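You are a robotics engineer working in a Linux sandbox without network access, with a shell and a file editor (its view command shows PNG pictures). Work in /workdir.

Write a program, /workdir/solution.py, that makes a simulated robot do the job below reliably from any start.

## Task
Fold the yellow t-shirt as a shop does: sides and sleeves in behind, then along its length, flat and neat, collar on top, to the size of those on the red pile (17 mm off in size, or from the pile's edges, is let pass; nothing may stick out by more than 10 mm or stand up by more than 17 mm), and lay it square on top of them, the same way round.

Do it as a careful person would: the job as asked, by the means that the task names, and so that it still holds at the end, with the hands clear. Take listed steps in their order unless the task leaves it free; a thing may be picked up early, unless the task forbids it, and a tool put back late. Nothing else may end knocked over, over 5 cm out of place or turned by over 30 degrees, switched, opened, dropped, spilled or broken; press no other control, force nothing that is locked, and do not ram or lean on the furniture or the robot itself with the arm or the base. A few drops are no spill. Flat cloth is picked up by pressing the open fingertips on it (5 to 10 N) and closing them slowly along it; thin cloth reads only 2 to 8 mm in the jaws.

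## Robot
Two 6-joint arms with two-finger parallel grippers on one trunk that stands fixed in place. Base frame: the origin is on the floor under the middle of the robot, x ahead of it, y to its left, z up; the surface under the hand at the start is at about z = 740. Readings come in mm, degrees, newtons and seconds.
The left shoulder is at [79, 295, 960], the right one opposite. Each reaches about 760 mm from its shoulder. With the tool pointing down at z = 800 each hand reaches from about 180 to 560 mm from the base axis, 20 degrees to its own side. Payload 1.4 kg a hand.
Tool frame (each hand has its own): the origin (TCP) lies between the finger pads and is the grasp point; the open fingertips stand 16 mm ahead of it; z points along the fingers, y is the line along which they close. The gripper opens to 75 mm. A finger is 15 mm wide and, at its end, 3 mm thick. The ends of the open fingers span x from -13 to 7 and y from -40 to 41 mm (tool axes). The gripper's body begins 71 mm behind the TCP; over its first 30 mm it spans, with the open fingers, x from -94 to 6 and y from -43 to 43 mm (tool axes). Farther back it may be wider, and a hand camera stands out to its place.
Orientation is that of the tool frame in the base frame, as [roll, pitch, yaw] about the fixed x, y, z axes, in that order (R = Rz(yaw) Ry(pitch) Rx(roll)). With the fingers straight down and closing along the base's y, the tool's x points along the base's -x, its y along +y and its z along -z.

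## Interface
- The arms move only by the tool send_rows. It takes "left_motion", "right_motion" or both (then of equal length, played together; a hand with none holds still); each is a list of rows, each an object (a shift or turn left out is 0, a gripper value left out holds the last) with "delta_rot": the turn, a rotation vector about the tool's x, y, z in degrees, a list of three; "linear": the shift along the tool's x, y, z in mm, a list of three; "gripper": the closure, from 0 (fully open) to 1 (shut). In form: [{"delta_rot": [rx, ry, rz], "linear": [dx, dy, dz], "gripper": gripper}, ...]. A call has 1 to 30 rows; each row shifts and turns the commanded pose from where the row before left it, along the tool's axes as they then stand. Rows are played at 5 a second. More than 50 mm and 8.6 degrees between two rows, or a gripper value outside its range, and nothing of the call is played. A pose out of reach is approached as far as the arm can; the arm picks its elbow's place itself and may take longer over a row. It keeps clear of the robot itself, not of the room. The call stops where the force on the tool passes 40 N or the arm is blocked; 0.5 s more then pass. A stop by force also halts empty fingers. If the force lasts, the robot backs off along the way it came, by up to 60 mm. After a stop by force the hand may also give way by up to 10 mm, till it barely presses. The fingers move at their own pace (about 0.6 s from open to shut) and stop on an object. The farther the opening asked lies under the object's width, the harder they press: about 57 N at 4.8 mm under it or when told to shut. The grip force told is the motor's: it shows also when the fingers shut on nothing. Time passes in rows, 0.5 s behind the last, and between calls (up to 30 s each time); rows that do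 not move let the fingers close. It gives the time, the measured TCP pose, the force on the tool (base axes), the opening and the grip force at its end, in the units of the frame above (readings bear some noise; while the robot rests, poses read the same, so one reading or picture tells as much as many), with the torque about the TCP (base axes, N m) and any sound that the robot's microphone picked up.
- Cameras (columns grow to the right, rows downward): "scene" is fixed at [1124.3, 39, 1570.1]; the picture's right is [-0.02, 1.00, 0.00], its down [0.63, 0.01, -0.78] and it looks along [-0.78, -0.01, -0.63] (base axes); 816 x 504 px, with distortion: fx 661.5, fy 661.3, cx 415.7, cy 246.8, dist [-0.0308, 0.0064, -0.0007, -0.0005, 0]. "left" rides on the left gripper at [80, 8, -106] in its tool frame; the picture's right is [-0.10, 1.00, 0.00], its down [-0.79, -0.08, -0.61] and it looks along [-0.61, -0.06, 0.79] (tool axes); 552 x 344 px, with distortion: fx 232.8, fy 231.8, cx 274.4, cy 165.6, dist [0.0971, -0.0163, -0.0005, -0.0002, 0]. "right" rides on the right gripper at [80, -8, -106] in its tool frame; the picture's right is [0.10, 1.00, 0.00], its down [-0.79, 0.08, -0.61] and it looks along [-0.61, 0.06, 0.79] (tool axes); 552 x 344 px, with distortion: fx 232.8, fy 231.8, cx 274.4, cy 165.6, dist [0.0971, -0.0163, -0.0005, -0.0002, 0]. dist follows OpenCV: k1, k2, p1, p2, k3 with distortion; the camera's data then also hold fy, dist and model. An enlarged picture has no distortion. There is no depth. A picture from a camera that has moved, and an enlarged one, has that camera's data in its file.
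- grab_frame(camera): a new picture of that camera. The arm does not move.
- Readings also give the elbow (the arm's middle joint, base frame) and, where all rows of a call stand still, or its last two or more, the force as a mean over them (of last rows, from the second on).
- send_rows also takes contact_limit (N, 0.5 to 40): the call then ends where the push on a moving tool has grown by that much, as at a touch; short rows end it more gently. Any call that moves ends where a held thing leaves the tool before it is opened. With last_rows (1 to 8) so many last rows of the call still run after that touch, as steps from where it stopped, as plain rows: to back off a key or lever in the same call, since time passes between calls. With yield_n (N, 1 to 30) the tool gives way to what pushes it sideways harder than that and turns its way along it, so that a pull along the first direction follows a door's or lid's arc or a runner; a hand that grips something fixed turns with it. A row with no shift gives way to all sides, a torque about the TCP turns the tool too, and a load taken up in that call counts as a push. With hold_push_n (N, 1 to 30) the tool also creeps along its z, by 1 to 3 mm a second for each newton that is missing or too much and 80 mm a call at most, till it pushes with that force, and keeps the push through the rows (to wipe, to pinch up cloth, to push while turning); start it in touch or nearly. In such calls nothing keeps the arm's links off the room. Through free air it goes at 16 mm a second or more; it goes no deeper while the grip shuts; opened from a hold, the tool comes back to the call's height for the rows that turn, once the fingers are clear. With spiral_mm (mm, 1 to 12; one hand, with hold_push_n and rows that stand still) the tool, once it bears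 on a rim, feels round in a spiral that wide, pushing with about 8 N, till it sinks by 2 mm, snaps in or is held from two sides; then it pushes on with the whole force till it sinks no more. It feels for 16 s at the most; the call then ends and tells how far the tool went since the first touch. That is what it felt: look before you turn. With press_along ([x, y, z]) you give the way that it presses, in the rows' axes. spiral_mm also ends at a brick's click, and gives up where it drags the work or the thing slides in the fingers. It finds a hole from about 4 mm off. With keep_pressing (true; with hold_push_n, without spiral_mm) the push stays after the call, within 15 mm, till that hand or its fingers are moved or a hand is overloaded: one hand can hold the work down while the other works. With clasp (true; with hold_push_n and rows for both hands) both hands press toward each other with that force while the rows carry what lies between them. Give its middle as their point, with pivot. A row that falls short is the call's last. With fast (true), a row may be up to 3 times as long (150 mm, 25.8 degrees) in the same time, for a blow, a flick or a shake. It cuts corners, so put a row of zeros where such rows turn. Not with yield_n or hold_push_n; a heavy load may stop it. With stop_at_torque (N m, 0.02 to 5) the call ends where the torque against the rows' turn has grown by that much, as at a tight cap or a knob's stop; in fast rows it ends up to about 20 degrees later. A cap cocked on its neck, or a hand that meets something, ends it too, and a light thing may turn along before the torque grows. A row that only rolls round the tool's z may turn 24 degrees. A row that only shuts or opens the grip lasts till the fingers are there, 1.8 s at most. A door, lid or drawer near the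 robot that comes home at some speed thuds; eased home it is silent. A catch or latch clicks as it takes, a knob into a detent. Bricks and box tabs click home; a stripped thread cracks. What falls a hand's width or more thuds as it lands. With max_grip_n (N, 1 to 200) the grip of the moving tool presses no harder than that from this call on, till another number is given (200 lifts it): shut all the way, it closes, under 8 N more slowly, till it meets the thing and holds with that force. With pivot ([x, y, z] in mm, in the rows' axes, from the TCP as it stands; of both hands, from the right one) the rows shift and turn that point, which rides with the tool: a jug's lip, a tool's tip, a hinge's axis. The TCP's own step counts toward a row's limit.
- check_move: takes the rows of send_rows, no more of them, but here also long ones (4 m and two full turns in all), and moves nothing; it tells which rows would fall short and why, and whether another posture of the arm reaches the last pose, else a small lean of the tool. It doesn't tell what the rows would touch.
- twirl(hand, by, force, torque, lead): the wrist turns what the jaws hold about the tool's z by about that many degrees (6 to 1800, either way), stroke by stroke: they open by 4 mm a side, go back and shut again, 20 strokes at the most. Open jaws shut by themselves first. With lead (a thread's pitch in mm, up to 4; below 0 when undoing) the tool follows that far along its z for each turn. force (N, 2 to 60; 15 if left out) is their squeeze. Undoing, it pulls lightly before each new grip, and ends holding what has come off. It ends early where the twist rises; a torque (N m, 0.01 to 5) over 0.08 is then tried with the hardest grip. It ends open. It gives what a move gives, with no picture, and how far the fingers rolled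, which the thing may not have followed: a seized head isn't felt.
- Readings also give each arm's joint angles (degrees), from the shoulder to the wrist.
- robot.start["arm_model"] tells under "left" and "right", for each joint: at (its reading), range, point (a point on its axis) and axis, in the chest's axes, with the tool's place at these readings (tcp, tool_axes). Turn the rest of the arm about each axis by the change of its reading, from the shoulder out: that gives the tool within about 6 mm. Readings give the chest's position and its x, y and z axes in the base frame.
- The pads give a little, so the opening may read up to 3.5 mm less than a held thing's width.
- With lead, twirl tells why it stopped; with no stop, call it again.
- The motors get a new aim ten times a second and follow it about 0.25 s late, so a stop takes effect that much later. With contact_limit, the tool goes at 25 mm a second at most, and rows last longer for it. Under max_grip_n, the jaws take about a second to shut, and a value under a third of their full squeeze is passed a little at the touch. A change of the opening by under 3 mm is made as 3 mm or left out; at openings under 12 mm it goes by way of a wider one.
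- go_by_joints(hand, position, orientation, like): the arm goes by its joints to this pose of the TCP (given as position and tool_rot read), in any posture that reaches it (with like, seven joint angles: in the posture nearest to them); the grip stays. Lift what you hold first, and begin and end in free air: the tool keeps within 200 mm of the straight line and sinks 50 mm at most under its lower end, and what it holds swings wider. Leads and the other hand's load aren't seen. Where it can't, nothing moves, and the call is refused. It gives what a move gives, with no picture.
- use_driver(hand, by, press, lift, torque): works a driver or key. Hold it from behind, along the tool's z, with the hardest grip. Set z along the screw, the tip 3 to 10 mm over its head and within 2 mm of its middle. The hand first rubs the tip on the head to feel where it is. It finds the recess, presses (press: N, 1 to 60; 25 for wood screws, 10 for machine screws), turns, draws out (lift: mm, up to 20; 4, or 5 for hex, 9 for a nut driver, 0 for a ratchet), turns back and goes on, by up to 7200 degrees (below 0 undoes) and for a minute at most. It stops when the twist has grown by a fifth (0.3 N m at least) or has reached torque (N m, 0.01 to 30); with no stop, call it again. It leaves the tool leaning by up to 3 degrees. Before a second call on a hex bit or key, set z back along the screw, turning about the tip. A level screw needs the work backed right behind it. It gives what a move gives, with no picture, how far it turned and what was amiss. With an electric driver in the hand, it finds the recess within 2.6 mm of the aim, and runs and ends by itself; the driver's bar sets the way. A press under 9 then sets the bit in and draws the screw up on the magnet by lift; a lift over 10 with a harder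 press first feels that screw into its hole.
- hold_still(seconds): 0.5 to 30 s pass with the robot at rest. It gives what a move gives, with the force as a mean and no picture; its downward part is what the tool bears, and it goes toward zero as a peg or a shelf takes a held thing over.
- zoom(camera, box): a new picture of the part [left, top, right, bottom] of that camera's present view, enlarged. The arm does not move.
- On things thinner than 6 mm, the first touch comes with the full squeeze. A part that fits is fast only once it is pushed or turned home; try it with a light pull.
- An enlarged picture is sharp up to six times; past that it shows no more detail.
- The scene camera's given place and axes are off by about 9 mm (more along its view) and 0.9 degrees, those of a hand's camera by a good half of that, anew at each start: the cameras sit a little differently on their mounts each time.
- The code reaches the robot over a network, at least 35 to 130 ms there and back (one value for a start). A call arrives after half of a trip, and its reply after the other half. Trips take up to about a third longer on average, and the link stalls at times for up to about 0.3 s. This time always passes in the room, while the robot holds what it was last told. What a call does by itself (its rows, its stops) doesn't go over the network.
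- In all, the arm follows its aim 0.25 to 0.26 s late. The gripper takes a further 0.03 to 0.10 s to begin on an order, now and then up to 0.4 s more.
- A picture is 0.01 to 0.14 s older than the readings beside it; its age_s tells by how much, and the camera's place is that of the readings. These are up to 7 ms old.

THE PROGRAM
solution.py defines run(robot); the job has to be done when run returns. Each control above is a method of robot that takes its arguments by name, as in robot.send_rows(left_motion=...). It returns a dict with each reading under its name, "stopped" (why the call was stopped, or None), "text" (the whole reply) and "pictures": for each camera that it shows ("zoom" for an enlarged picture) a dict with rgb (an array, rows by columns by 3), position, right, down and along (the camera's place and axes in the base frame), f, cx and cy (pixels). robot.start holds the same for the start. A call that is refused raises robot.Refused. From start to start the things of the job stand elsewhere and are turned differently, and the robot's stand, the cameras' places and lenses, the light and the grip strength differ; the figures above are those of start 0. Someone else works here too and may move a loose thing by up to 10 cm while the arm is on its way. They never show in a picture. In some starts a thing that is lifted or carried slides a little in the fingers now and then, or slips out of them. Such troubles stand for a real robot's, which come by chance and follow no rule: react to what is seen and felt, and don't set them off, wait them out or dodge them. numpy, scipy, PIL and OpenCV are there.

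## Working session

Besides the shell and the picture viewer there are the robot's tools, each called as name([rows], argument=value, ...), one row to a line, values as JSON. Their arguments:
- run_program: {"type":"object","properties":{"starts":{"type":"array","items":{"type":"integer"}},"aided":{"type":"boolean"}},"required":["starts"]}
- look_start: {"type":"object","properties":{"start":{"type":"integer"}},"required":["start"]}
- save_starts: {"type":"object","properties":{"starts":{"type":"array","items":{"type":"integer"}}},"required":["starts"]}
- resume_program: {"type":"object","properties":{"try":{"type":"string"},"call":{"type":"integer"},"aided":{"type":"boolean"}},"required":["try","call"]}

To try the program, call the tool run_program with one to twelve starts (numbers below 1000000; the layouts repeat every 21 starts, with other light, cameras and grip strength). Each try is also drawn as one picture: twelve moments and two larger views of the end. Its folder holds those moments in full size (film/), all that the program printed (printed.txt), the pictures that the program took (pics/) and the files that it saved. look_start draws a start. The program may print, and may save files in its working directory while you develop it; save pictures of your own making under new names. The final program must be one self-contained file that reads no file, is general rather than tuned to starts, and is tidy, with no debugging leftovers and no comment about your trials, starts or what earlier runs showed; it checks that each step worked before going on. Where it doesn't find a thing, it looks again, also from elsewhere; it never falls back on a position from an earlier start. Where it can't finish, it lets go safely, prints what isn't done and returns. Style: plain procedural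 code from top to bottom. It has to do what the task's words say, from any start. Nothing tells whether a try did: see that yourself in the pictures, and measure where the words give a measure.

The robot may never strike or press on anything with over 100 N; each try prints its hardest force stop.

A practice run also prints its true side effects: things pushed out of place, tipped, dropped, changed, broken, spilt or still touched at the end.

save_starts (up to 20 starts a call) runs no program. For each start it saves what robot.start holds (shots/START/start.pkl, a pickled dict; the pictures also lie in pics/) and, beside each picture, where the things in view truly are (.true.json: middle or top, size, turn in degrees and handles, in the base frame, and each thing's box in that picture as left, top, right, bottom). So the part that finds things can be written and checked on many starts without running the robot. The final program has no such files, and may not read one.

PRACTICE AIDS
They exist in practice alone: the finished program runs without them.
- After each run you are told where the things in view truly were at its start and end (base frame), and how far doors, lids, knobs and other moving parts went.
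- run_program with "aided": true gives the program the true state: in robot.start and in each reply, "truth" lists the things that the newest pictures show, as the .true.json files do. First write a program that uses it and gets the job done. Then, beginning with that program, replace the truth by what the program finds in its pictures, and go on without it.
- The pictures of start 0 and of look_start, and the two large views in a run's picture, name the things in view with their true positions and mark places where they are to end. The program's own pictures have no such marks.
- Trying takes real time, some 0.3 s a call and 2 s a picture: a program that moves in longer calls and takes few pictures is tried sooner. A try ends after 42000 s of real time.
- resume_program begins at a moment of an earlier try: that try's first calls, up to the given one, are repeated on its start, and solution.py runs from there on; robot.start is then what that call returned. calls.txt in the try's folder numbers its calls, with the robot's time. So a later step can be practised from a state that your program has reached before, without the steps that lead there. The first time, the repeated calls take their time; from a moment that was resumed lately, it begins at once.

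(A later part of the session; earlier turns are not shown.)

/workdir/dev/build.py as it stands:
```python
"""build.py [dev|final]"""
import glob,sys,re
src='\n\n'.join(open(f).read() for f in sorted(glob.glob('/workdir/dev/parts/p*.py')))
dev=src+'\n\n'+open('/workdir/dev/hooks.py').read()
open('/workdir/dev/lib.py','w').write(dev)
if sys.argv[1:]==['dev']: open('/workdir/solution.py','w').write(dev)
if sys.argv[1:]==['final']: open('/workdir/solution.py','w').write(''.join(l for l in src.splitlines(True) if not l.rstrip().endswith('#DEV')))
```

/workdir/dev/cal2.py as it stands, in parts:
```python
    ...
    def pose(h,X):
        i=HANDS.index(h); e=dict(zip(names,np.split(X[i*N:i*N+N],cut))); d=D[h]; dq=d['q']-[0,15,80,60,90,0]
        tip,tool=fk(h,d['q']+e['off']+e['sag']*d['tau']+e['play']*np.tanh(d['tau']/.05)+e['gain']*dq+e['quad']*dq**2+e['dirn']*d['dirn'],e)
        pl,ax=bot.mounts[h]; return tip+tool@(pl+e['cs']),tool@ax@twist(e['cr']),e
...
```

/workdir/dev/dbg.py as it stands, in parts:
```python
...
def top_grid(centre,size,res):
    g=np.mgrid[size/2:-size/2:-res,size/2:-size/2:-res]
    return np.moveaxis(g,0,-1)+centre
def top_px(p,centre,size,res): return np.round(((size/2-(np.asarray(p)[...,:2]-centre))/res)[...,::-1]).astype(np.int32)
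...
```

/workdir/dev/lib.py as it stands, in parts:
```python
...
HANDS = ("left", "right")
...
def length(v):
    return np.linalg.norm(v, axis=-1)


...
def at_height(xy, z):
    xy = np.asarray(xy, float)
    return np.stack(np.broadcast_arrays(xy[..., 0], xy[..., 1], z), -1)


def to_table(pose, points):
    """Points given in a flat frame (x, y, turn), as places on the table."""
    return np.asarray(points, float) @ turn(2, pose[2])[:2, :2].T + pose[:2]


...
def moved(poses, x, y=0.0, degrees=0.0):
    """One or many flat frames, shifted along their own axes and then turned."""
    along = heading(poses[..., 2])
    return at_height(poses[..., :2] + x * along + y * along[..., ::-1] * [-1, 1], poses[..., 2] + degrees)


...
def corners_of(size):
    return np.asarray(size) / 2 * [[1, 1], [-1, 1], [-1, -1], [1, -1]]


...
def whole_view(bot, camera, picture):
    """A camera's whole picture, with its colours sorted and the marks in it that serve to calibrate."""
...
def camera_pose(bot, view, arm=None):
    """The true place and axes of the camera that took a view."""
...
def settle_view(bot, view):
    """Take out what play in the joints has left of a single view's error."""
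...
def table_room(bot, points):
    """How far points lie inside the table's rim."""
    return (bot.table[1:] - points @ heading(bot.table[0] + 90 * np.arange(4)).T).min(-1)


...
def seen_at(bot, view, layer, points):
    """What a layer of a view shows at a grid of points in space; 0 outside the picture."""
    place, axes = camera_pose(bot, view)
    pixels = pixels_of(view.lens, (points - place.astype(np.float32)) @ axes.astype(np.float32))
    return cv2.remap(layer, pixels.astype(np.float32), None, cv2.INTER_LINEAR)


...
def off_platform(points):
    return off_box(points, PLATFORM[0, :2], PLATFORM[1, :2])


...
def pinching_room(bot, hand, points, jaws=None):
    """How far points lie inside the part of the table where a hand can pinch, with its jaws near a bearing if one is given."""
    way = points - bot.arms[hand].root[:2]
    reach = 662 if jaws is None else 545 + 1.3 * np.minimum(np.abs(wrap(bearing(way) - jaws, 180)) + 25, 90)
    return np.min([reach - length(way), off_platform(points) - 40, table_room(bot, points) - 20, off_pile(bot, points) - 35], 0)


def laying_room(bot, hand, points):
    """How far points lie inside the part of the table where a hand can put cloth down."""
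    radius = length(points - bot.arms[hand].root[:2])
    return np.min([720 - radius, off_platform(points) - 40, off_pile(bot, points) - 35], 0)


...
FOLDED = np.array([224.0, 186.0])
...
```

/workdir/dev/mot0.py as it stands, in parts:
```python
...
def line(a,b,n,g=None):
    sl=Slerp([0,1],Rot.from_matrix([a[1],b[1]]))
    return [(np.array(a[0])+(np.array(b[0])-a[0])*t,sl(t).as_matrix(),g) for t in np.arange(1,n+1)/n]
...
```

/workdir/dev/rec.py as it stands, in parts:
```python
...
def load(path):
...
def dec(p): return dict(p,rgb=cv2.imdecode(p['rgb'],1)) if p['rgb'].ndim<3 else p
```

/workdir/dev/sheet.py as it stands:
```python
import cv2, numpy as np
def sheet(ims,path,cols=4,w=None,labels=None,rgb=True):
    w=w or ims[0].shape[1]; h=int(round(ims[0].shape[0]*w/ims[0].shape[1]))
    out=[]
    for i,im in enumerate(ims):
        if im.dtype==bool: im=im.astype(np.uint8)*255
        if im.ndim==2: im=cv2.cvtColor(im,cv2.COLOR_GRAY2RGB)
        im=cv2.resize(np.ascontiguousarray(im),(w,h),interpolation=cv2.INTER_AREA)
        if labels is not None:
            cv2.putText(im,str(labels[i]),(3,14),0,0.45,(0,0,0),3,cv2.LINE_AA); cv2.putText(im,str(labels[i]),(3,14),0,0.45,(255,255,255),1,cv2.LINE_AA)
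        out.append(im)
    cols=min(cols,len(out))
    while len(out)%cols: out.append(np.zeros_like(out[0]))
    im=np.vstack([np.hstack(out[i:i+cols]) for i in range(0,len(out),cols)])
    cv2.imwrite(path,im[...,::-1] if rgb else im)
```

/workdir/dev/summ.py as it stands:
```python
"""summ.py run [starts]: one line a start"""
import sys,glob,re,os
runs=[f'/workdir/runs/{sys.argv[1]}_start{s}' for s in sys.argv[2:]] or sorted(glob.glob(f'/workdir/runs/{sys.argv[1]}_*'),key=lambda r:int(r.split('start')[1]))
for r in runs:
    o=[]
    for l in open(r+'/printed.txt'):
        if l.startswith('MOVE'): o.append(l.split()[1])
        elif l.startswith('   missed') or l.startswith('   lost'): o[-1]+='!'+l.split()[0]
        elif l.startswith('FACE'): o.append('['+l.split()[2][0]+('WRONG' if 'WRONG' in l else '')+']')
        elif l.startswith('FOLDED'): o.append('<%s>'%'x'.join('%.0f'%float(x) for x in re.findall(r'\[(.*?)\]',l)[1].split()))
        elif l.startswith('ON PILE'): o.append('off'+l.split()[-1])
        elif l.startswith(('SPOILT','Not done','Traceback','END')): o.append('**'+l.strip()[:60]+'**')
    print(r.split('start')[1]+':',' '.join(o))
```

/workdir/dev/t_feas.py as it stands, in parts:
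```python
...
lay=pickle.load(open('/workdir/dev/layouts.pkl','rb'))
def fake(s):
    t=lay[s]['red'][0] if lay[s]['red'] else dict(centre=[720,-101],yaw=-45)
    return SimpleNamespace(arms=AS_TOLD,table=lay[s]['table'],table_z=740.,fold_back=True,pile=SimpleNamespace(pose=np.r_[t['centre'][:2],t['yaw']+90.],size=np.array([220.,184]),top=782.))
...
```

```bash
cd /workdir/dev; ./py summ.py 017; ./py summ.py 016; cat t_feas.py; cat /workdir/runs/027_start2/printed.txt | grep -v '^  #' | cut -c1-260 | head -50
```

```text
1: line ends line ends [u] shoulders [d] hem line ends [d] shoulders [d] side!missed side slide side <424x184> slide <426x184> slide <424x184> length <208x189> tow <184x214> off57.7 nudge <215x211> off34.8 nudge <209x215> off44.5 nudge <213x216> off34.8 **END cpu 86.949963688 min 109.88512497345606**
2: line ends [d] shoulders [d] side slide side <430x180> slide <429x176> length <203x181> tow <228x188> off47.8 nudge <220x190> off23.8 nudge <220x190> off12.1 nudge <222x192> off3.6 **END cpu 44.687369907 min 69.04637696345647**
3: line line line line ends [d] shoulders [d] shoulders [d] side slide **SPOILT the shirt no longer lies flat** [d] hem [d] line ends hem [d] slide side!missed side slide **SPOILT the shirt no longer lies flat** [d] line ends line ends line ends **Not done: dev time limit** **END cpu 119.074858656 min 137.52098124027253**
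4: line ends line ends [uWRONG] shoulders line ends [d] shoulders [d] shoulders [d] shoulders [d] shoulders [d] line line ends line ends [u] shoulders [d] side slide side!missed side **Not done: dev time limit** **END cpu 72.89533302 min 133.10368513266246**
5: line ends hem [u] shoulders [d] side slide side <419x178> slide <425x177> length <218x178> tow <211x190> off63.5 nudge <209x211> off19.4 nudge <209x221> off17.0 nudge <206x220> off17.3 **END cpu 50.8381039 min 73.75153379042943**
6: line!lost line ends [d] shoulders [d] side slide side <429x180> slide <432x180> length <244x177> tow <241x188> off36.5 nudge <243x188> off26.6 nudge <243x193> off16.1 nudge <238x193> off13.9 **END cpu 44.78367716 min 78.99760214885076**
7: line ends line ends hem [d] shoulders [d] shoulders [d] shoulders [d] shoulders!missed [d] line ends [u] shoulders [d] side slide side <419x182> slide <425x172> length!missed <429x176> length <214x184> tow <209x212> off46.5 nudge <207x231> off17.5 nudge <209x234> **SPOILT the shirt is not folded to its size** line **Not done: dev time limit** **END cpu 85.45752321 min 131.70851902564365**
8: line ends [d] line ends [u] shoulders hem [u] shoulders [d] side slide side <420x190> slide <408x190> length <215x188> tow <216x194> off106.5 nudge <215x206> off21.5 nudge <212x215> off11.1 nudge!lost <213x215> off12.3 **END cpu 64.667286385 min 99.29033096234004**
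9: line ends line ends [d] shoulders [d] shoulders hem [d] slide side slide **SPOILT the shirt no longer lies flat** line ends hem line ends [u] shoulders [d] hem [u] shoulders line ends line ends **Not done: dev time limit** **END cpu 92.303272205 min 136.65078454812368**
10: line ends [d] shoulders line ends [d] shoulders [d] hem [u] shoulders hem [u] shoulders hem line line ends [d] shoulders [d] side slide side <419x182> length <202x189> tow **Not done: dev time limit** **END cpu 92.046896434 min 132.38932407299677**
12: line ends line ends [d] shoulders!missed [d] shoulders!missed [d] shoulders [d] shoulders line!missed [d] shoulders [d] shoulders [d] side!missed **SPOILT the shirt no longer lies flat** [d] shoulders [d] side slide side <428x181> length <196x190> tow <215x194> off22.1 nudge <214x192> off11.9 nudge <214x192> off6.1 **END cpu 78.95276169 min 117.30583204030991**
15: line ends line ends [u] line ends line ends line ends [d] shoulders [d] side slide **SPOILT the shirt no longer lies flat** [d] shoulders [d] shoulders line ends [d] shoulders [d] side slide **Not done: dev time limit** **END cpu 88.136080922 min 134.45292477607728**
from dbg import *
import pickle
lay=pickle.load(open('/workdir/dev/layouts.pkl','rb'))
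def fake(s):
    t=lay[s]['red'][0] if lay[s]['red'] else dict(centre=[720,-101],yaw=-45)
    return SimpleNamespace(arms=AS_TOLD,table=lay[s]['table'],table_z=740.,fold_back=True,pile=SimpleNamespace(pose=np.r_[t['centre'][:2],t['yaw']+90.],size=np.array([220.,184]),top=782.))
def blob(tips):
    p=np.zeros(MAP_SHAPE,'u1'); cv2.fillPoly(p,[np.round((np.array(tips)-MAP_ORIGIN)/CELL)[:,::-1].astype(np.int32)],1); return shape_of(p>0)
def show(n,m): print(f' {n}:',None if m is None else f'{getattr(m,"lay","")} c{getattr(m,"cost",0):.1f} s{m.strain:.1f}',end=';')
if __name__=='__main__':
  for s in map(int,sys.argv[1:]):
    bot=fake(s); t=time.time(); print(s,end=' ')
    m=plan_draw_out(bot,(np.array(lay[s]['yellow'][:2],float),0.)); show('draw',m)
    if not m: print(); continue
    o=to_table(m.lay,[[15,0],[-200,90],[-480,0],[-200,-90]]); m=plan_by_ends(bot,blob(o),o[[0,2]]); show('ends',m)
    if not m: print(); continue
    o=to_table(m.lay,np.array([[0,255],[0,-255],[-300,-125]])*[1,m.side])
    for face in (True,False):
      for bot.fold_back in (True,False):
        h=plan_by_side(bot,blob(o),o[[2,1]],1,face); show(f'\n     side up={face} back={bot.fold_back}',h)
        if h and face==(h.side==1):
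            pose=h.pose; print(' pose',pose,end='')
            for sg in ([h.side] if h.folds else [1,-1]):
                show('sl',plan_pull(bot,[(to_table(pose,CUFF_GRIP*[1,sg]),pose[2]+90)],[to_table(pose,[-143,-17*sg])]))
            show('len',plan_pull(bot,[(to_table(pose,[-416,0]),pose[2])],[to_table(pose,[-40,0])]))
            show('len2',plan_pull(bot,[(to_table(pose,[-416,y]),pose[2]) for y in(68,-68)],[to_table(pose,[-40,y]) for y in (68,-68)]))
            show('carry',plan_onto_pile(bot,np.r_[to_table(pose,[-222,0]),pose[2]],True,np.r_[to_table(bot.pile.pose,[-110,0]),bot.pile.pose[2]]))
    print('  t',round(time.time()-t),flush=True)
wall start 10:47:00
MOVE slide strain 0.5 cost 0.0 [472.5 -28.7  -1.7] left [616.6  69.2 747.4]->[457.  -19.8 745.4] jaws [70.3 58.3] lean [30.  12.5] 
   slid left [8.5 0.2 3.5] w74.9 
goal [472.5 -28.7 358.3]
LOOK #13 after stage t=4min area 34568 views 5 {'centre': [488.0, -20.0, 755.0], 'top_z': 795.0} 
FOLDED [485.8 -22.8 372.2] [203.3 178. ] out 4.8 in -18.9 ('neck', array([42.5,  1.9]))
MOVE sweep strain 0.2 cost 0.0  left [495.9 -20.6 757.3]->[623.    6.7 754.9] jaws [102.2  99. ] lean [20.  41.2] 
  end [ 1.6 -5.3 13.2]
LOOK #24 after sweep t=8min area 36384 views 5 {'centre': [596.0, 5.0, 755.0], 'top_z': 791.0} 
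FOLDED [595.7   4.9 345.5] [208.9 180. ] out 3.0 in -17.1 ('neck', array([49.3, -1.6]))
grip [-27.3 -82.4]
MOVE tow strain 0.2 cost 0.0  right [556.  -70.  742.3]->[ 393.1 -339.9  796. ] jaws [75.5 88.1] lean [20.  24.5] 
   got right [-1.5  7.5  1.7] w7.9 
   at 3 [ 525.8 -110.7  819.4] [ 0.7  0.6 -3.6] twist 3.1 w 7.2 [([557.0, -63.0, 770.0], -13.5), ([426.0, -261.0, 771.0], -92.0), ([425.0, -260.0, 750.0], -95.0)]
   at 6 [ 460.9 -218.9  853.9] [ 1.   0.3 -1.7] twist 6.6 w 7.2 [([489.0, -173.0, 791.0], -17.5), ([426.0, -261.0, 771.0], -92.0), ([425.0, -260.0, 750.0], -95.0)]
   at 8 [ 418.2 -288.9  858.4] [ 1.8  2.3 -3.6] twist 10.5 w 7.2 [([450.0, -227.0, 811.0], -7.6), ([426.0, -261.0, 771.0], -92.0), ([425.0, -260.0, 750.0], -95.0)]
   at 12 [ 394.2 -330.9  797.7] [2.6 1.4 1.8] twist 12.7 w 7.2 [([433.0, -257.0, 795.0], -3.0), ([426.0, -261.0, 771.0], -92.0), ([425.0, -260.0, 750.0], -95.0)]
LOOK #47 after tow t=13min area 38364 views 7 {'centre': [433.0, -256.0, 795.0], 'top_z': 822.0} [[426.0, -261.0, 771.0], [425.0, -260.0, 750.0]]
FOLDED [ 437.4 -259.8  356.8] [211.4 183.1] out 5.5 in -16.4 ('neck', array([109.6,   3. ]))
ON PILE [14.6 -1. ] turn -1.5 [211.4 183.1]
cpu 7.036060319 10:59:43
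                                                                                                                                                                                                                                                                    Traceback (most recent call last):
  File "/workdir/dev/summ.py", line 9, in <module>
    elif l.startswith('FACE'): o.append('['+l.split()[2][0]+('WRONG' if 'WRONG' in l else '')+']')
                                            ~~~~~~~~~^^^
IndexError: list index out of range
```

```bash
cd /workdir/dev; python3 build.py; cat > t_lay2.py <<'E'
from t_feas import *
ims=[]
for s in range(21):
    bot=fake(s); im=np.full((400,400,3),255,'u1'); c=np.array([400.,0])
    P=lambda p:top_px(p,c,1600,4)
    g=top_grid(c,1600,4); im[table_room(bot,g)>0]=(190,225,190)
    im[(np.max([laying_room(bot,h,g) for h in HANDS],0)>0)&(table_room(bot,g)>0)]=(160,205,170)
    im[(np.max([pinching_room(bot,h,g) for h in HANDS],0)>0)]=(130,185,150)
    im[off_platform(g)<0]=(120,120,120)
    cv2.fillPoly(im,[P(to_table(bot.pile.pose,corners_of(FOLDED)))],(220,40,40))
    cv2.line(im,P(bot.pile.pose[:2]),P(to_table(bot.pile.pose,[110,0])),(0,0,0),2)
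    cv2.polylines(im,[P(to_table(moved(bot.pile.pose,125,231),corners_of(FOLDED)))],True,(0,0,255))
    cv2.circle(im,P(np.array(lay[s]['yellow'][:2])),20,(240,220,0),-1)
    ims.append(im[50:330])
sheet(ims,'/workdir/view/a.png',5,labels=[str(s) for s in range(21)])
E
./py t_lay2.py
```

```text
(no output)
```

View /workdir/view/a.png

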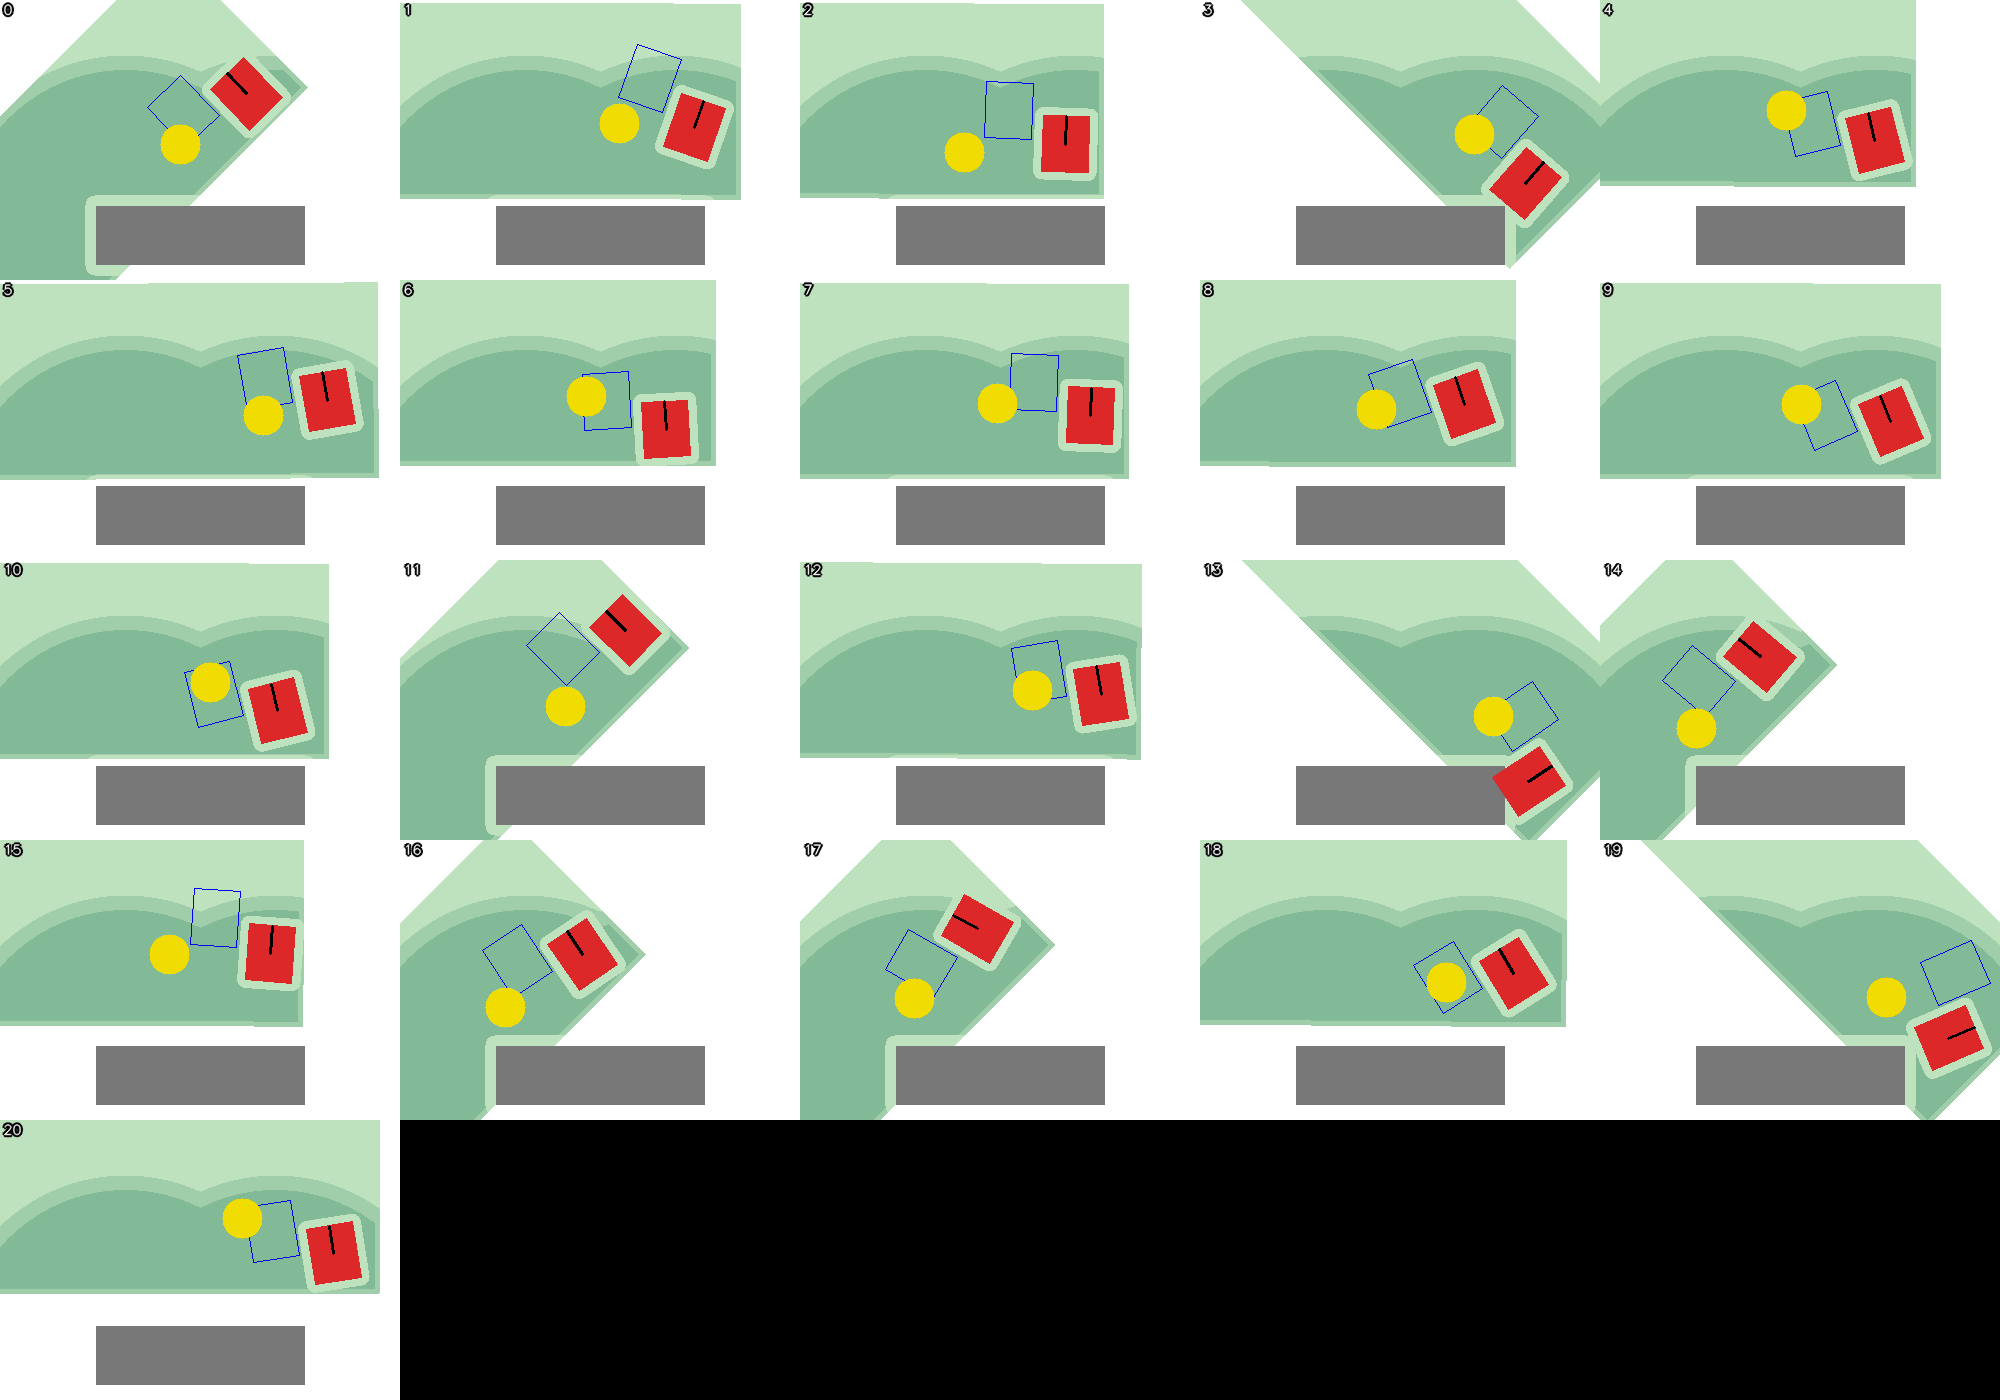

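```bash
cd /workdir/dev; cat > t_sh.py <<'E'
import glob,re,sys
for r in sorted(sum([glob.glob(f'/workdir/runs/{b}_*') for b in sys.argv[1:]],[])):
    L=[l.rstrip() for l in open(r+'/printed.txt') if not l.startswith('  #')]
    prev='';face='?';at=''
    for i,l in enumerate(L):
        if l.startswith('FACE') and len(l.split())>2: face=l.split()[2]
        if l.startswith('shoulders at'): at=l.split()[2][:5]
        if l.startswith('MOVE'):
            k=l.split()[1]
            if k=='shoulders':
                j=next((j for j in range(i+1,len(L)) if L[j].startswith('MOVE')),len(L)-1)
                lay=re.search(r'\[(.*?)\]',l).group(1); lean=re.findall(r'lean \[(.*?)\]',l)
                info=' | '.join(re.sub(r'\[.*?\]|array|\s+',' ',x) if x.startswith('flat') else x[:24] if x.startswith(('FACE','neck?')) else x[3:9] for x in L[i+1:j] if x.startswith(('flat?','FACE','neck?','   missed','   lost')))
                sl=[re.findall(r'[-\d.]+',x) for x in L[i+1:j] if x.startswith('sleeves')]
                top=[re.search(r"top_z': (\d+)",x).group(1) for x in L[i+1:j] if x.startswith('LOOK')]
                print(r[14:].replace('_start','/'),prev,face,at,'lay',' '.join('%.0f'%float(v) for v in lay.split()),'lean',[x.split()[-1] for x in lean],'top',top[:1],'=>',L[j].split()[1] if L[j].startswith('MOVE') else '-','::',re.sub(r'neck\? ([\d.]+) [^|]*',r'n\1 ',re.sub(r'FACE truly (\w+)[^|]*',r'\1 ',info)),sl[0][1::2][:2] if sl else '')
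            prev=k
E
./py t_sh.py 016 017 | cut -c1-210; grep -h '^PILE' /workdir/runs/017_*/printed.txt | cut -c1-110
```

```text
016/0 ends ?  lay 680 120 338 lean ['45.', '45.'] top ['773'] => shoulders :: missed | flat?   fit 0.38 gap 199 cuffs   | FACE up 
016/0 shoulders ?  lay 680 120 338 lean ['45.', '45.'] top ['799'] => line :: lost r | flat?   fit 0.25 gap 285 cuffs   
016/0 ends ?  lay 680 120 338 lean ['45.', '45.'] top ['777'] => - ::  
016/10 ends ?  lay 340 220 150 lean ['42.3', '0.'] top ['772'] => sleeve :: flat?   fit 0.82 gap 10 cuffs   | FACE down 
016/10 sleeve ?  lay 340 220 150 lean ['24.8', '0.'] top ['776'] => sleeve :: flat?   fit 0.86 gap 7 cuffs   | FACE down 
016/12 ends ?  lay 700 60 345 lean ['45.', '45.'] top ['793'] => line :: flat?   fit 0.39 gap 130 cuffs   
016/12 ends ?  lay 320 220 158 lean ['20.', '0.'] top ['770'] => sleeve :: flat?   fit 0.81 gap 15 cuffs   | FACE down 
016/12 sleeve ?  lay 320 240 150 lean ['42.3', '0.'] top ['769'] => sleeve :: flat?   fit 0.69 gap 24 cuffs   | FACE down 
016/12 sleeve ?  lay 320 240 150 lean ['42.3', '0.'] top ['771'] => line :: flat?   fit 0.51 gap 58 cuffs   
016/16 hem ?  lay 360 300 150 lean ['35.5', '0.'] top ['793'] => shoulders :: flat?   fit 0.55 gap 29 cuffs   | FACE up 
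016/16 shoulders ?  lay 700 120 345 lean ['48.4', '48.8'] top ['793'] => sleeve :: flat?   fit 0.65 gap 16 cuffs   | FACE down 
016/2 ends ?  lay 680 100 345 lean ['30.', '48.4'] top ['766'] => hem :: flat?   fit 0.68 gap 113 cuffs   
016/2 hem ?  lay 680 100 345 lean ['45.', '45.'] top ['775'] => hem :: flat?   fit 0.72 gap 70 cuffs   
016/20 line ?  lay 380 -160 202 lean ['0.', '15.'] top ['774'] => line :: flat?   fit 0.36 gap 104 cuffs   
016/20 ends ?  lay 380 -220 210 lean ['0.', '15.'] top ['777'] => sleeve :: flat?   fit 0.82 gap 18 cuffs   | FACE down 
016/4 ends ?  lay 700 60 352 lean ['45.', '45.'] top ['772'] => hem :: flat?   fit 0.59 gap 42 cuffs   | FACE down 
016/4 ends ?  lay 340 180 158 lean ['24.8', '20.'] top ['770'] => - ::  
016/5 ends ?  lay 320 200 158 lean ['20.', '0.'] top ['777'] => sleeve :: flat?   fit 0.78 gap 13 cuffs   | FACE down 
016/6 ends ?  lay 720 40 352 lean ['45.', '45.'] top ['767'] => sleeve :: flat?   fit 0.69 gap 16 cuffs   | FACE down 
016/7 ends ?  lay 680 60 345 lean ['45.', '33.8'] top ['778'] => shoulders :: flat?   fit 0.55 gap 45 cuffs   | FACE down 
016/7 shoulders ?  lay 680 40 338 lean ['49.', '30.'] top ['767'] => sleeve :: flat?   fit 0.90 gap 7 cuffs   | FACE down 
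016/7 hem ?  lay 680 40 338 lean ['30.', '45.'] top ['774'] => sleeve :: flat?   fit 0.89 gap 8 cuffs   | FACE down 
016/7 hem ?  lay 680 40 338 lean ['30.', '45.'] top ['786'] => line :: flat?   fit 0.42 gap 136 cuffs   
016/8 ends ?  lay 700 100 352 lean ['48.4', '45.'] top ['776'] => hem :: flat?   fit 0.66 gap 92 cuffs   
016/8 ends ?  lay 700 100 352 lean ['45.', '45.'] top ['794'] => hem :: flat?   fit 0.66 gap 96 cuffs   
016/9 ends ?  lay 320 240 150 lean ['24.8', '15.'] top ['775'] => line :: flat?   fit 0.63 gap 40 cuffs   
016/9 ends ?  lay 680 60 345 lean ['45.', '48.4'] top ['778'] => line :: flat?   fit 0.50 gap 43 cuffs   
017/1 ends up -46.6 lay 700 80 345 lean ['45.', '45.'] top ['775'] => hem :: n0.99 | down | flat?   gaps body 31 yoke 9 
017/1 ends down -71.8 lay 340 240 150 lean ['20.', '0.'] top ['761'] => side :: n0.71 | down | flat?   gaps body 10 yoke 10 ['241.2', '-235.1']
017/10 ends down -58.3 lay 340 220 150 lean ['24.8', '0.'] top ['788'] => line :: n2.42  
017/10 ends down -56.6 lay 700 60 345 lean ['45.', '45.'] top ['783'] => hem :: n0.58 | down | flat?   gaps body 24 yoke 24 
017/10 hem up -46.6 lay 680 60 330 lean ['30.', '45.'] top ['777'] => hem :: n3.37  
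017/10 hem up -46.6 lay 680 60 330 lean ['30.', '45.'] top ['786'] => hem :: n3.78  
017/10 ends down -58.3 lay 340 220 150 lean ['24.8', '0.'] top ['775'] => side :: n0.56 | down | flat?   gaps body 8 yoke 8 ['208.6', '-194.9']
017/12 ends down -58.3 lay 340 180 158 lean ['20.', '0.'] top ['766'] => shoulders :: missed | n0.53 | down | flat?   gaps body 178 yoke 6 
017/12 shoulders down -58.3 lay 340 180 158 lean ['20.', '0.'] top ['770'] => shoulders :: missed | n0.73 | down | flat?   gaps body 193 yoke 14 
017/12 shoulders down -36.5 lay 320 180 158 lean ['24.8', '20.'] top ['776'] => shoulders :: n1.54 | down | flat?   gaps body 71 yoke 15 
017/12 shoulders down -58.3 lay 340 180 158 lean ['20.', '0.'] top ['765'] => line :: n1.70  
017/12 line down -58.3 lay 340 180 158 lean ['20.', '0.'] top ['766'] => shoulders :: n0.92 | down | flat?   gaps body 17 yoke 17 
017/12 shoulders down -58.3 lay 340 180 158 lean ['20.', '0.'] top ['766'] => side :: n0.86 | down | flat?   gaps body 15 yoke 15 ['246.3', '-217.1']
017/12 side down -58.3 lay 340 180 158 lean ['0.', '0.'] top ['770'] => side :: n0.61 | down | flat?   gaps body 15 yoke 15 ['225.7', '-215.2']
017/15 ends down -71.8 lay 360 180 158 lean ['nan', '0.'] top ['768'] => side :: n0.63 | down | flat?   gaps body 7 yoke 5 ['244.', '-233.1']
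017/15 slide down -28.1 lay 320 180 158 lean ['35.5', '20.'] top ['777'] => shoulders :: n1.59 | down | flat?   gaps body 72 yoke 28 
017/15 shoulders down -24.7 lay 320 220 150 lean ['35.5', '20.'] top ['771'] => line :: n2.98  
017/15 ends down -71.8 lay 360 180 158 lean ['0.', '0.'] top ['759'] => side :: n0.49 | down | flat?   gaps body 8 yoke 3 ['241.', '-232.5']
017/2 ends down -58.3 lay 340 180 158 lean ['0.', '0.'] top ['767'] => side :: n1.60 | down | flat?   gaps body 14 yoke 11 ['237.2', '-219.5']
017/3 ends down -71.8 lay 400 -340 225 lean ['15.', '35.5'] top ['765'] => shoulders :: n0.71 | down | flat?   gaps body 21 yoke 21 
017/3 shoulders down -71.8 lay 400 -340 232 lean ['15.', '35.5'] top ['763'] => side :: n0.61 | down | flat?   gaps body 15 yoke 15 ['261.7', '-228.']
017/4 ends up -24.7 lay 320 220 150 lean ['24.8', '20.'] top ['793'] => line ::  
017/4 ends down -58.3 lay 340 180 158 lean ['20.', '0.'] top ['769'] => shoulders :: n0.89 | down | flat?   gaps body 20 yoke 15 
017/4 shoulders down -58.3 lay 340 180 158 lean ['0.', '0.'] top ['769'] => shoulders :: n0.78 | down | flat?   gaps body 34 yoke 34 
017/4 shoulders down -39.8 lay 340 220 150 lean ['24.8', '0.'] top ['781'] => shoulders :: n0.74 | down | flat?   gaps body 36 yoke 13 
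017/4 shoulders down -46.6 lay 340 220 150 lean ['24.8', '0.'] top ['776'] => line :: n1.40 | down | flat?   gaps body 27 yoke 14 
017/4 ends up -46.6 lay 700 80 345 lean ['45.', '48.4'] top ['769'] => side :: n0.89 | down | flat?   gaps body 15 yoke 9 ['213.5', '-183.9']
017/5 hem up -46.6 lay 680 60 345 lean ['45.', '48.4'] top ['771'] => side :: n0.95 | down | flat?   gaps body 13 yoke 2 ['229.', '-180.9']
017/6 ends down -58.3 lay 360 220 150 lean ['24.8', '0.'] top ['768'] => side :: n0.76 | down | flat?   gaps body 2 yoke 2 ['229.4', '-213.1']
017/7 hem down -71.8 lay 340 180 158 lean ['20.', '0.'] top ['771'] => shoulders :: n0.88 | down | flat?   gaps body 26 yoke 26 
017/7 shoulders down -71.8 lay 340 180 158 lean ['20.', '0.'] top ['773'] => shoulders :: n1.25 | down | flat?   gaps body 31 yoke 31 
017/7 shoulders down -71.8 lay 340 180 158 lean ['20.', '0.'] top ['781'] => shoulders :: n0.75 | down | flat?   gaps body 39 yoke 40 
017/7 shoulders down -38.2 lay 320 240 150 lean ['24.8', '20.'] top ['780'] => line :: missed | n0.82 | down | flat?   gaps body 30 yoke 30 
017/7 ends up -46.6 lay 680 40 330 lean ['30.', '45.'] top ['768'] => side :: n1.25 | down | flat?   gaps body 10 yoke 6 ['190.6', '-185.8']
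017/8 ends up -46.6 lay 340 220 165 lean ['15.', '0.'] top ['772'] => hem :: n3.42  
017/8 hem up -46.6 lay 720 100 352 lean ['48.8', '45.'] top ['774'] => side :: n0.82 | down | flat?   gaps body 15 yoke 5 ['224.6', '-197.']
017/9 ends down -71.8 lay 340 180 158 lean ['24.8', '0.'] top ['777'] => shoulders :: n0.87 | down | flat?   gaps body 30 yoke 30 
017/9 shoulders down -71.8 lay 340 180 158 lean ['20.', '0.'] top ['774'] => hem :: n3.28  
017/9 ends up -46.6 lay 680 80 338 lean ['45.', '48.4'] top ['777'] => hem :: n1.02 | down | flat?   gaps body 23 yoke 6 
017/9 hem up -46.6 lay 680 80 338 lean ['45.', '45.'] top ['783'] => line :: n2.98  
PILE [ 476.7 -366.9  160.6] [227.1 182. ] [([493.0, -376.0, 771.0], -109.0), ([491.0, -370.0, 750.0], -112.0)]
PILE [ 485.  -370.5  340.1] [222.3 183. ] [([493.0, -376.0, 771.0], -109.0), ([491.0, -370.0, 750.0], -112.0)]
PILE [ 394.8 -305.7   14.1] [215.7 181.7] [([399.0, -309.0, 771.0], -76.0), ([397.0, -300.0, 750.0], -78.0)]
PILE [ 395.1 -306.    14.6] [215.2 183.1] [([399.0, -309.0, 771.0], -76.0), ([397.0, -300.0, 750.0], -78.0)]
PILE [ 459.4 -399.2    8.4] [216.1 183.9] [([466.0, -403.0, 771.0], -81.0), ([466.0, -394.0, 750.0], -84.0)]
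PILE [ 461.4 -399.4    8.7] [217.3 185.1] []
PILE [ 541.7 -278.6  353.7] [220.9 181.3] []
PILE [ 422.8 -258.4  358.3] [218.4 180. ] [([426.0, -261.0, 771.0], -92.0)]
PILE [ 423.5 -259.2  358.4] [217.8 179.4] [([426.0, -261.0, 771.0], -92.0)]
PILE [ 259.6 -488.4  141. ] [216.9 179.7] [([268.0, -499.0, 771.0], -131.0), ([272.0, -495.0, 750.0], -133.0)]
PILE [ 436.2 -294.7   13.8] [218.7 182.1] [([441.0, -298.0, 771.0], -76.0)]
PILE [ 521.2 -508.8    9.2] [216.2 177.4] [([522.0, -508.0, 771.0], -80.0), ([522.0, -499.0, 750.0], -82.0)]
PILE [ 520.8 -507.4    9.4] [216.6 180.4] [([522.0, -508.0, 771.0], -80.0), ([522.0, -499.0, 750.0], -82.0)]
PILE [ 403.2 -260.4    3.4] [217.4 179.3] [([405.0, -262.0, 771.0], -87.0)]
PILE [ 402.8 -261.6    3.2] [217.8 179.6] [([405.0, -262.0, 771.0], -87.0)]
PILE [ 450.  -356.5  358.2] [220.8 180.9] [([459.0, -360.0, 771.0], -92.0), ([457.0, -359.0, 750.0], -94.0)]
PILE [ 451.5 -356.9  358.3] [218.9 180.2] []
PILE [ 501.4 -255.9   18.7] [215.7 177.7] [([506.0, -257.0, 771.0], -71.0)]
PILE [ 502.  -255.4   18.7] [215.  181.5] []
PILE [ 429.5 -357.8   22.2] [217.4 187.2] [([436.0, -361.0, 771.0], -67.0), ([433.0, -359.0, 750.0], -69.0)]
```

```bash
cd /workdir/dev; cat > t_pile2.py <<'E'
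from dbg import *
ims=[];lab=[]
for r in ['017_start%d'%s for s in (1,3,2,5,9,15)]+['016_start0','016_start16']:
    L=load('/workdir/runs/'+r); first=next(e for e in L if e[1]=='note:look'); bot=SimpleNamespace(**first[2]['bot']); bot.reply=None
    red=next(t for e in L if e[3].get('truth') for t in e[3]['truth'] if 'red' in t['name'] and t['centre'][2]>760)
    pose=np.r_[red['centre'][:2],red['yaw']+90.]; best=[]
    for n,name,k,d in L:
        if n>first[0]: break
        if 'left_position' in d: bot.reply=d
        for c,p in d.get('pictures',{}).items():
            if c in HANDS and name=='grab_frame':
                v=whole_view(bot,c,dec(p)); settle_view(bot,v)
                g=at_height(to_table(pose,np.moveaxis(np.mgrid[135:-136:-1,115:-116:-1],0,-1)),782).astype('f4')
                C,A=camera_pose(bot,v); q=(seen_at(bot,v,v.masks,g)[...,2]>127).mean()*(C[2]-782)/length(C-g[135,115])**2
                best.append((q,seen_at(bot,v,v.rgb,g)))
    best.sort(key=lambda b:-b[0]); ims+=[b[1] for b in best[:2]]; lab+=[r]*2
sheet(ims,'/workdir/view/a.png',8,labels=lab)
E
./py t_pile2.py
```

```text
(no output)
```

View /workdir/view/a.png

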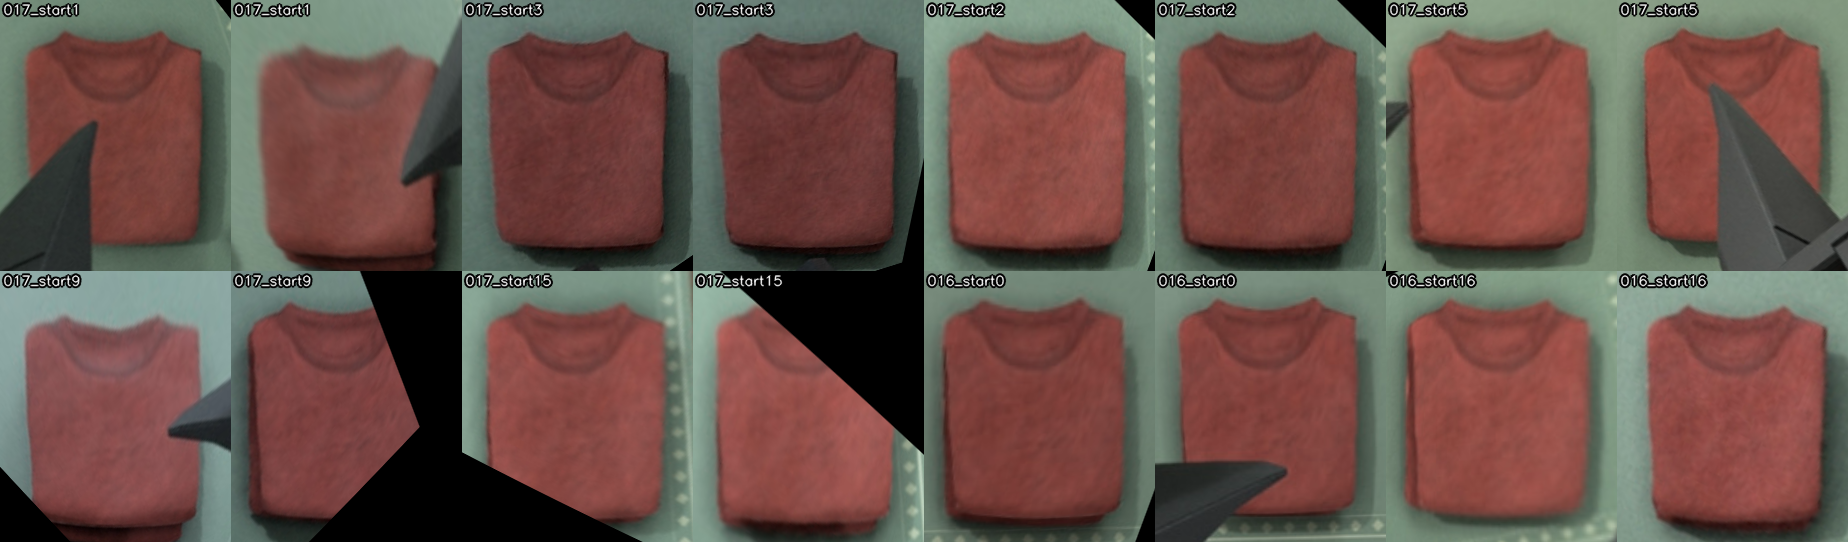

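```bash
cd /workdir/dev; cat show2.py; ./py show2.py 017 shoulders 1 3 4 7 9 10 12 cols=7 res=2.3
```

```text
"""show2.py run what,what [starts] cols= : close top views of packs"""
from dbg import *
import glob,os
ims=[];lab=[]; opt=dict(a.split('=') for a in sys.argv[3:] if '=' in a); S=[a for a in sys.argv[3:] if '=' not in a]
runs=[f'{sys.argv[1]}_start{s}' for s in S] or sorted((os.path.basename(p) for p in glob.glob(f'/workdir/runs/{sys.argv[1]}_*')),key=lambda r:int(r.split('start')[1]))
size=int(opt.get('size',340)); res=float(opt.get('res',1.1))
for r in runs:
    for name,bot,views,k in looks(r):
        if name not in sys.argv[2].split(','): continue
        o=k['outline']; on=k['height']>40; c=bot.pile.pose[:2] if on else (o.max(0)+o.min(0))/2
        V=[v for v in views if v.camera!='scene']; z=bot.table_z+k['height']+(6 if k['height']>10 else 0)
        V=sorted(V,key=lambda v:length(camera_pose(bot,v)[0][:2]-c)+1000*(seen_at(bot,v,v.masks[...,1].copy(),at_height(to_table(np.r_[c,0],corners_of([120,120]))[None],z).astype('f4')).min()<128))
        im=top_view(bot,V,c,size,res,z).copy(); P=lambda p:top_px(np.array(p),c,size,res)
        if on: cv2.polylines(im,[P(to_table(bot.pile.pose,corners_of([229,189])))],True,(0,0,255),1,cv2.LINE_AA)
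        cv2.polylines(im,[P(o)],True,(255,255,255),1,cv2.LINE_AA)
        for p in k.get('marks',[]): cv2.drawMarker(im,tuple(P(p).tolist()),(0,0,0),cv2.MARKER_CROSS,9)
        y=[t for t in k.get('truth') or [] if 'yellow' in t['name']]
        ims.append(im); lab.append(f"{r.split('start')[1]} #{k['n']} {name} "+(f"h{y[0]['top_z']-(782 if on else 740):.0f}" if y else ''))
sheet(ims,'/workdir/view/a.png',int(opt.get('cols',6)),labels=lab)
```

View /workdir/view/a.png

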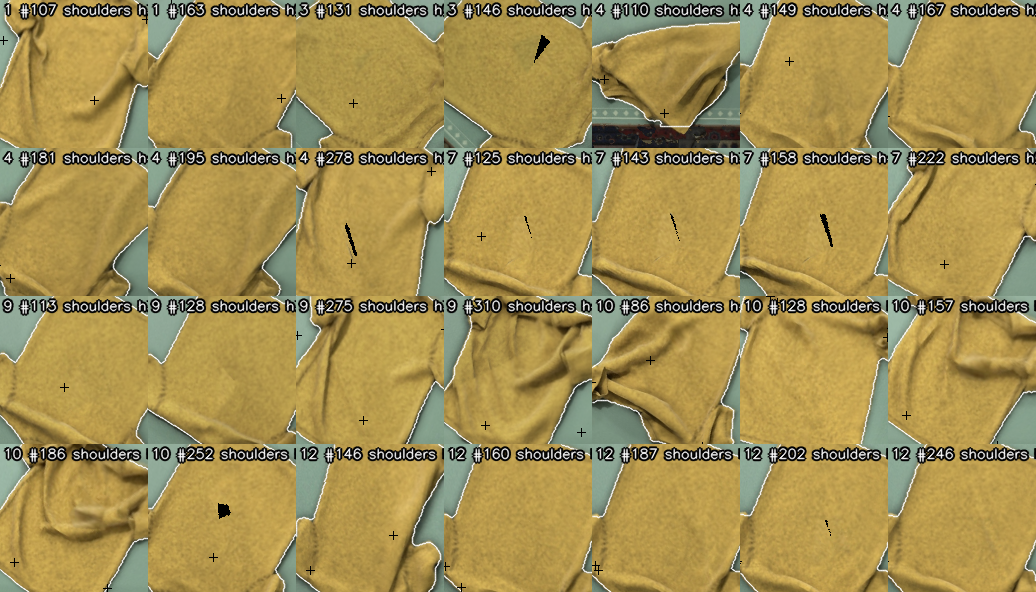

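```bash
cd /workdir/dev; ./py show2.py 017 shoulders 1 3 4 7 9 10 12 cols=7 res=2.2 size=620
```

```text
(no output)
```

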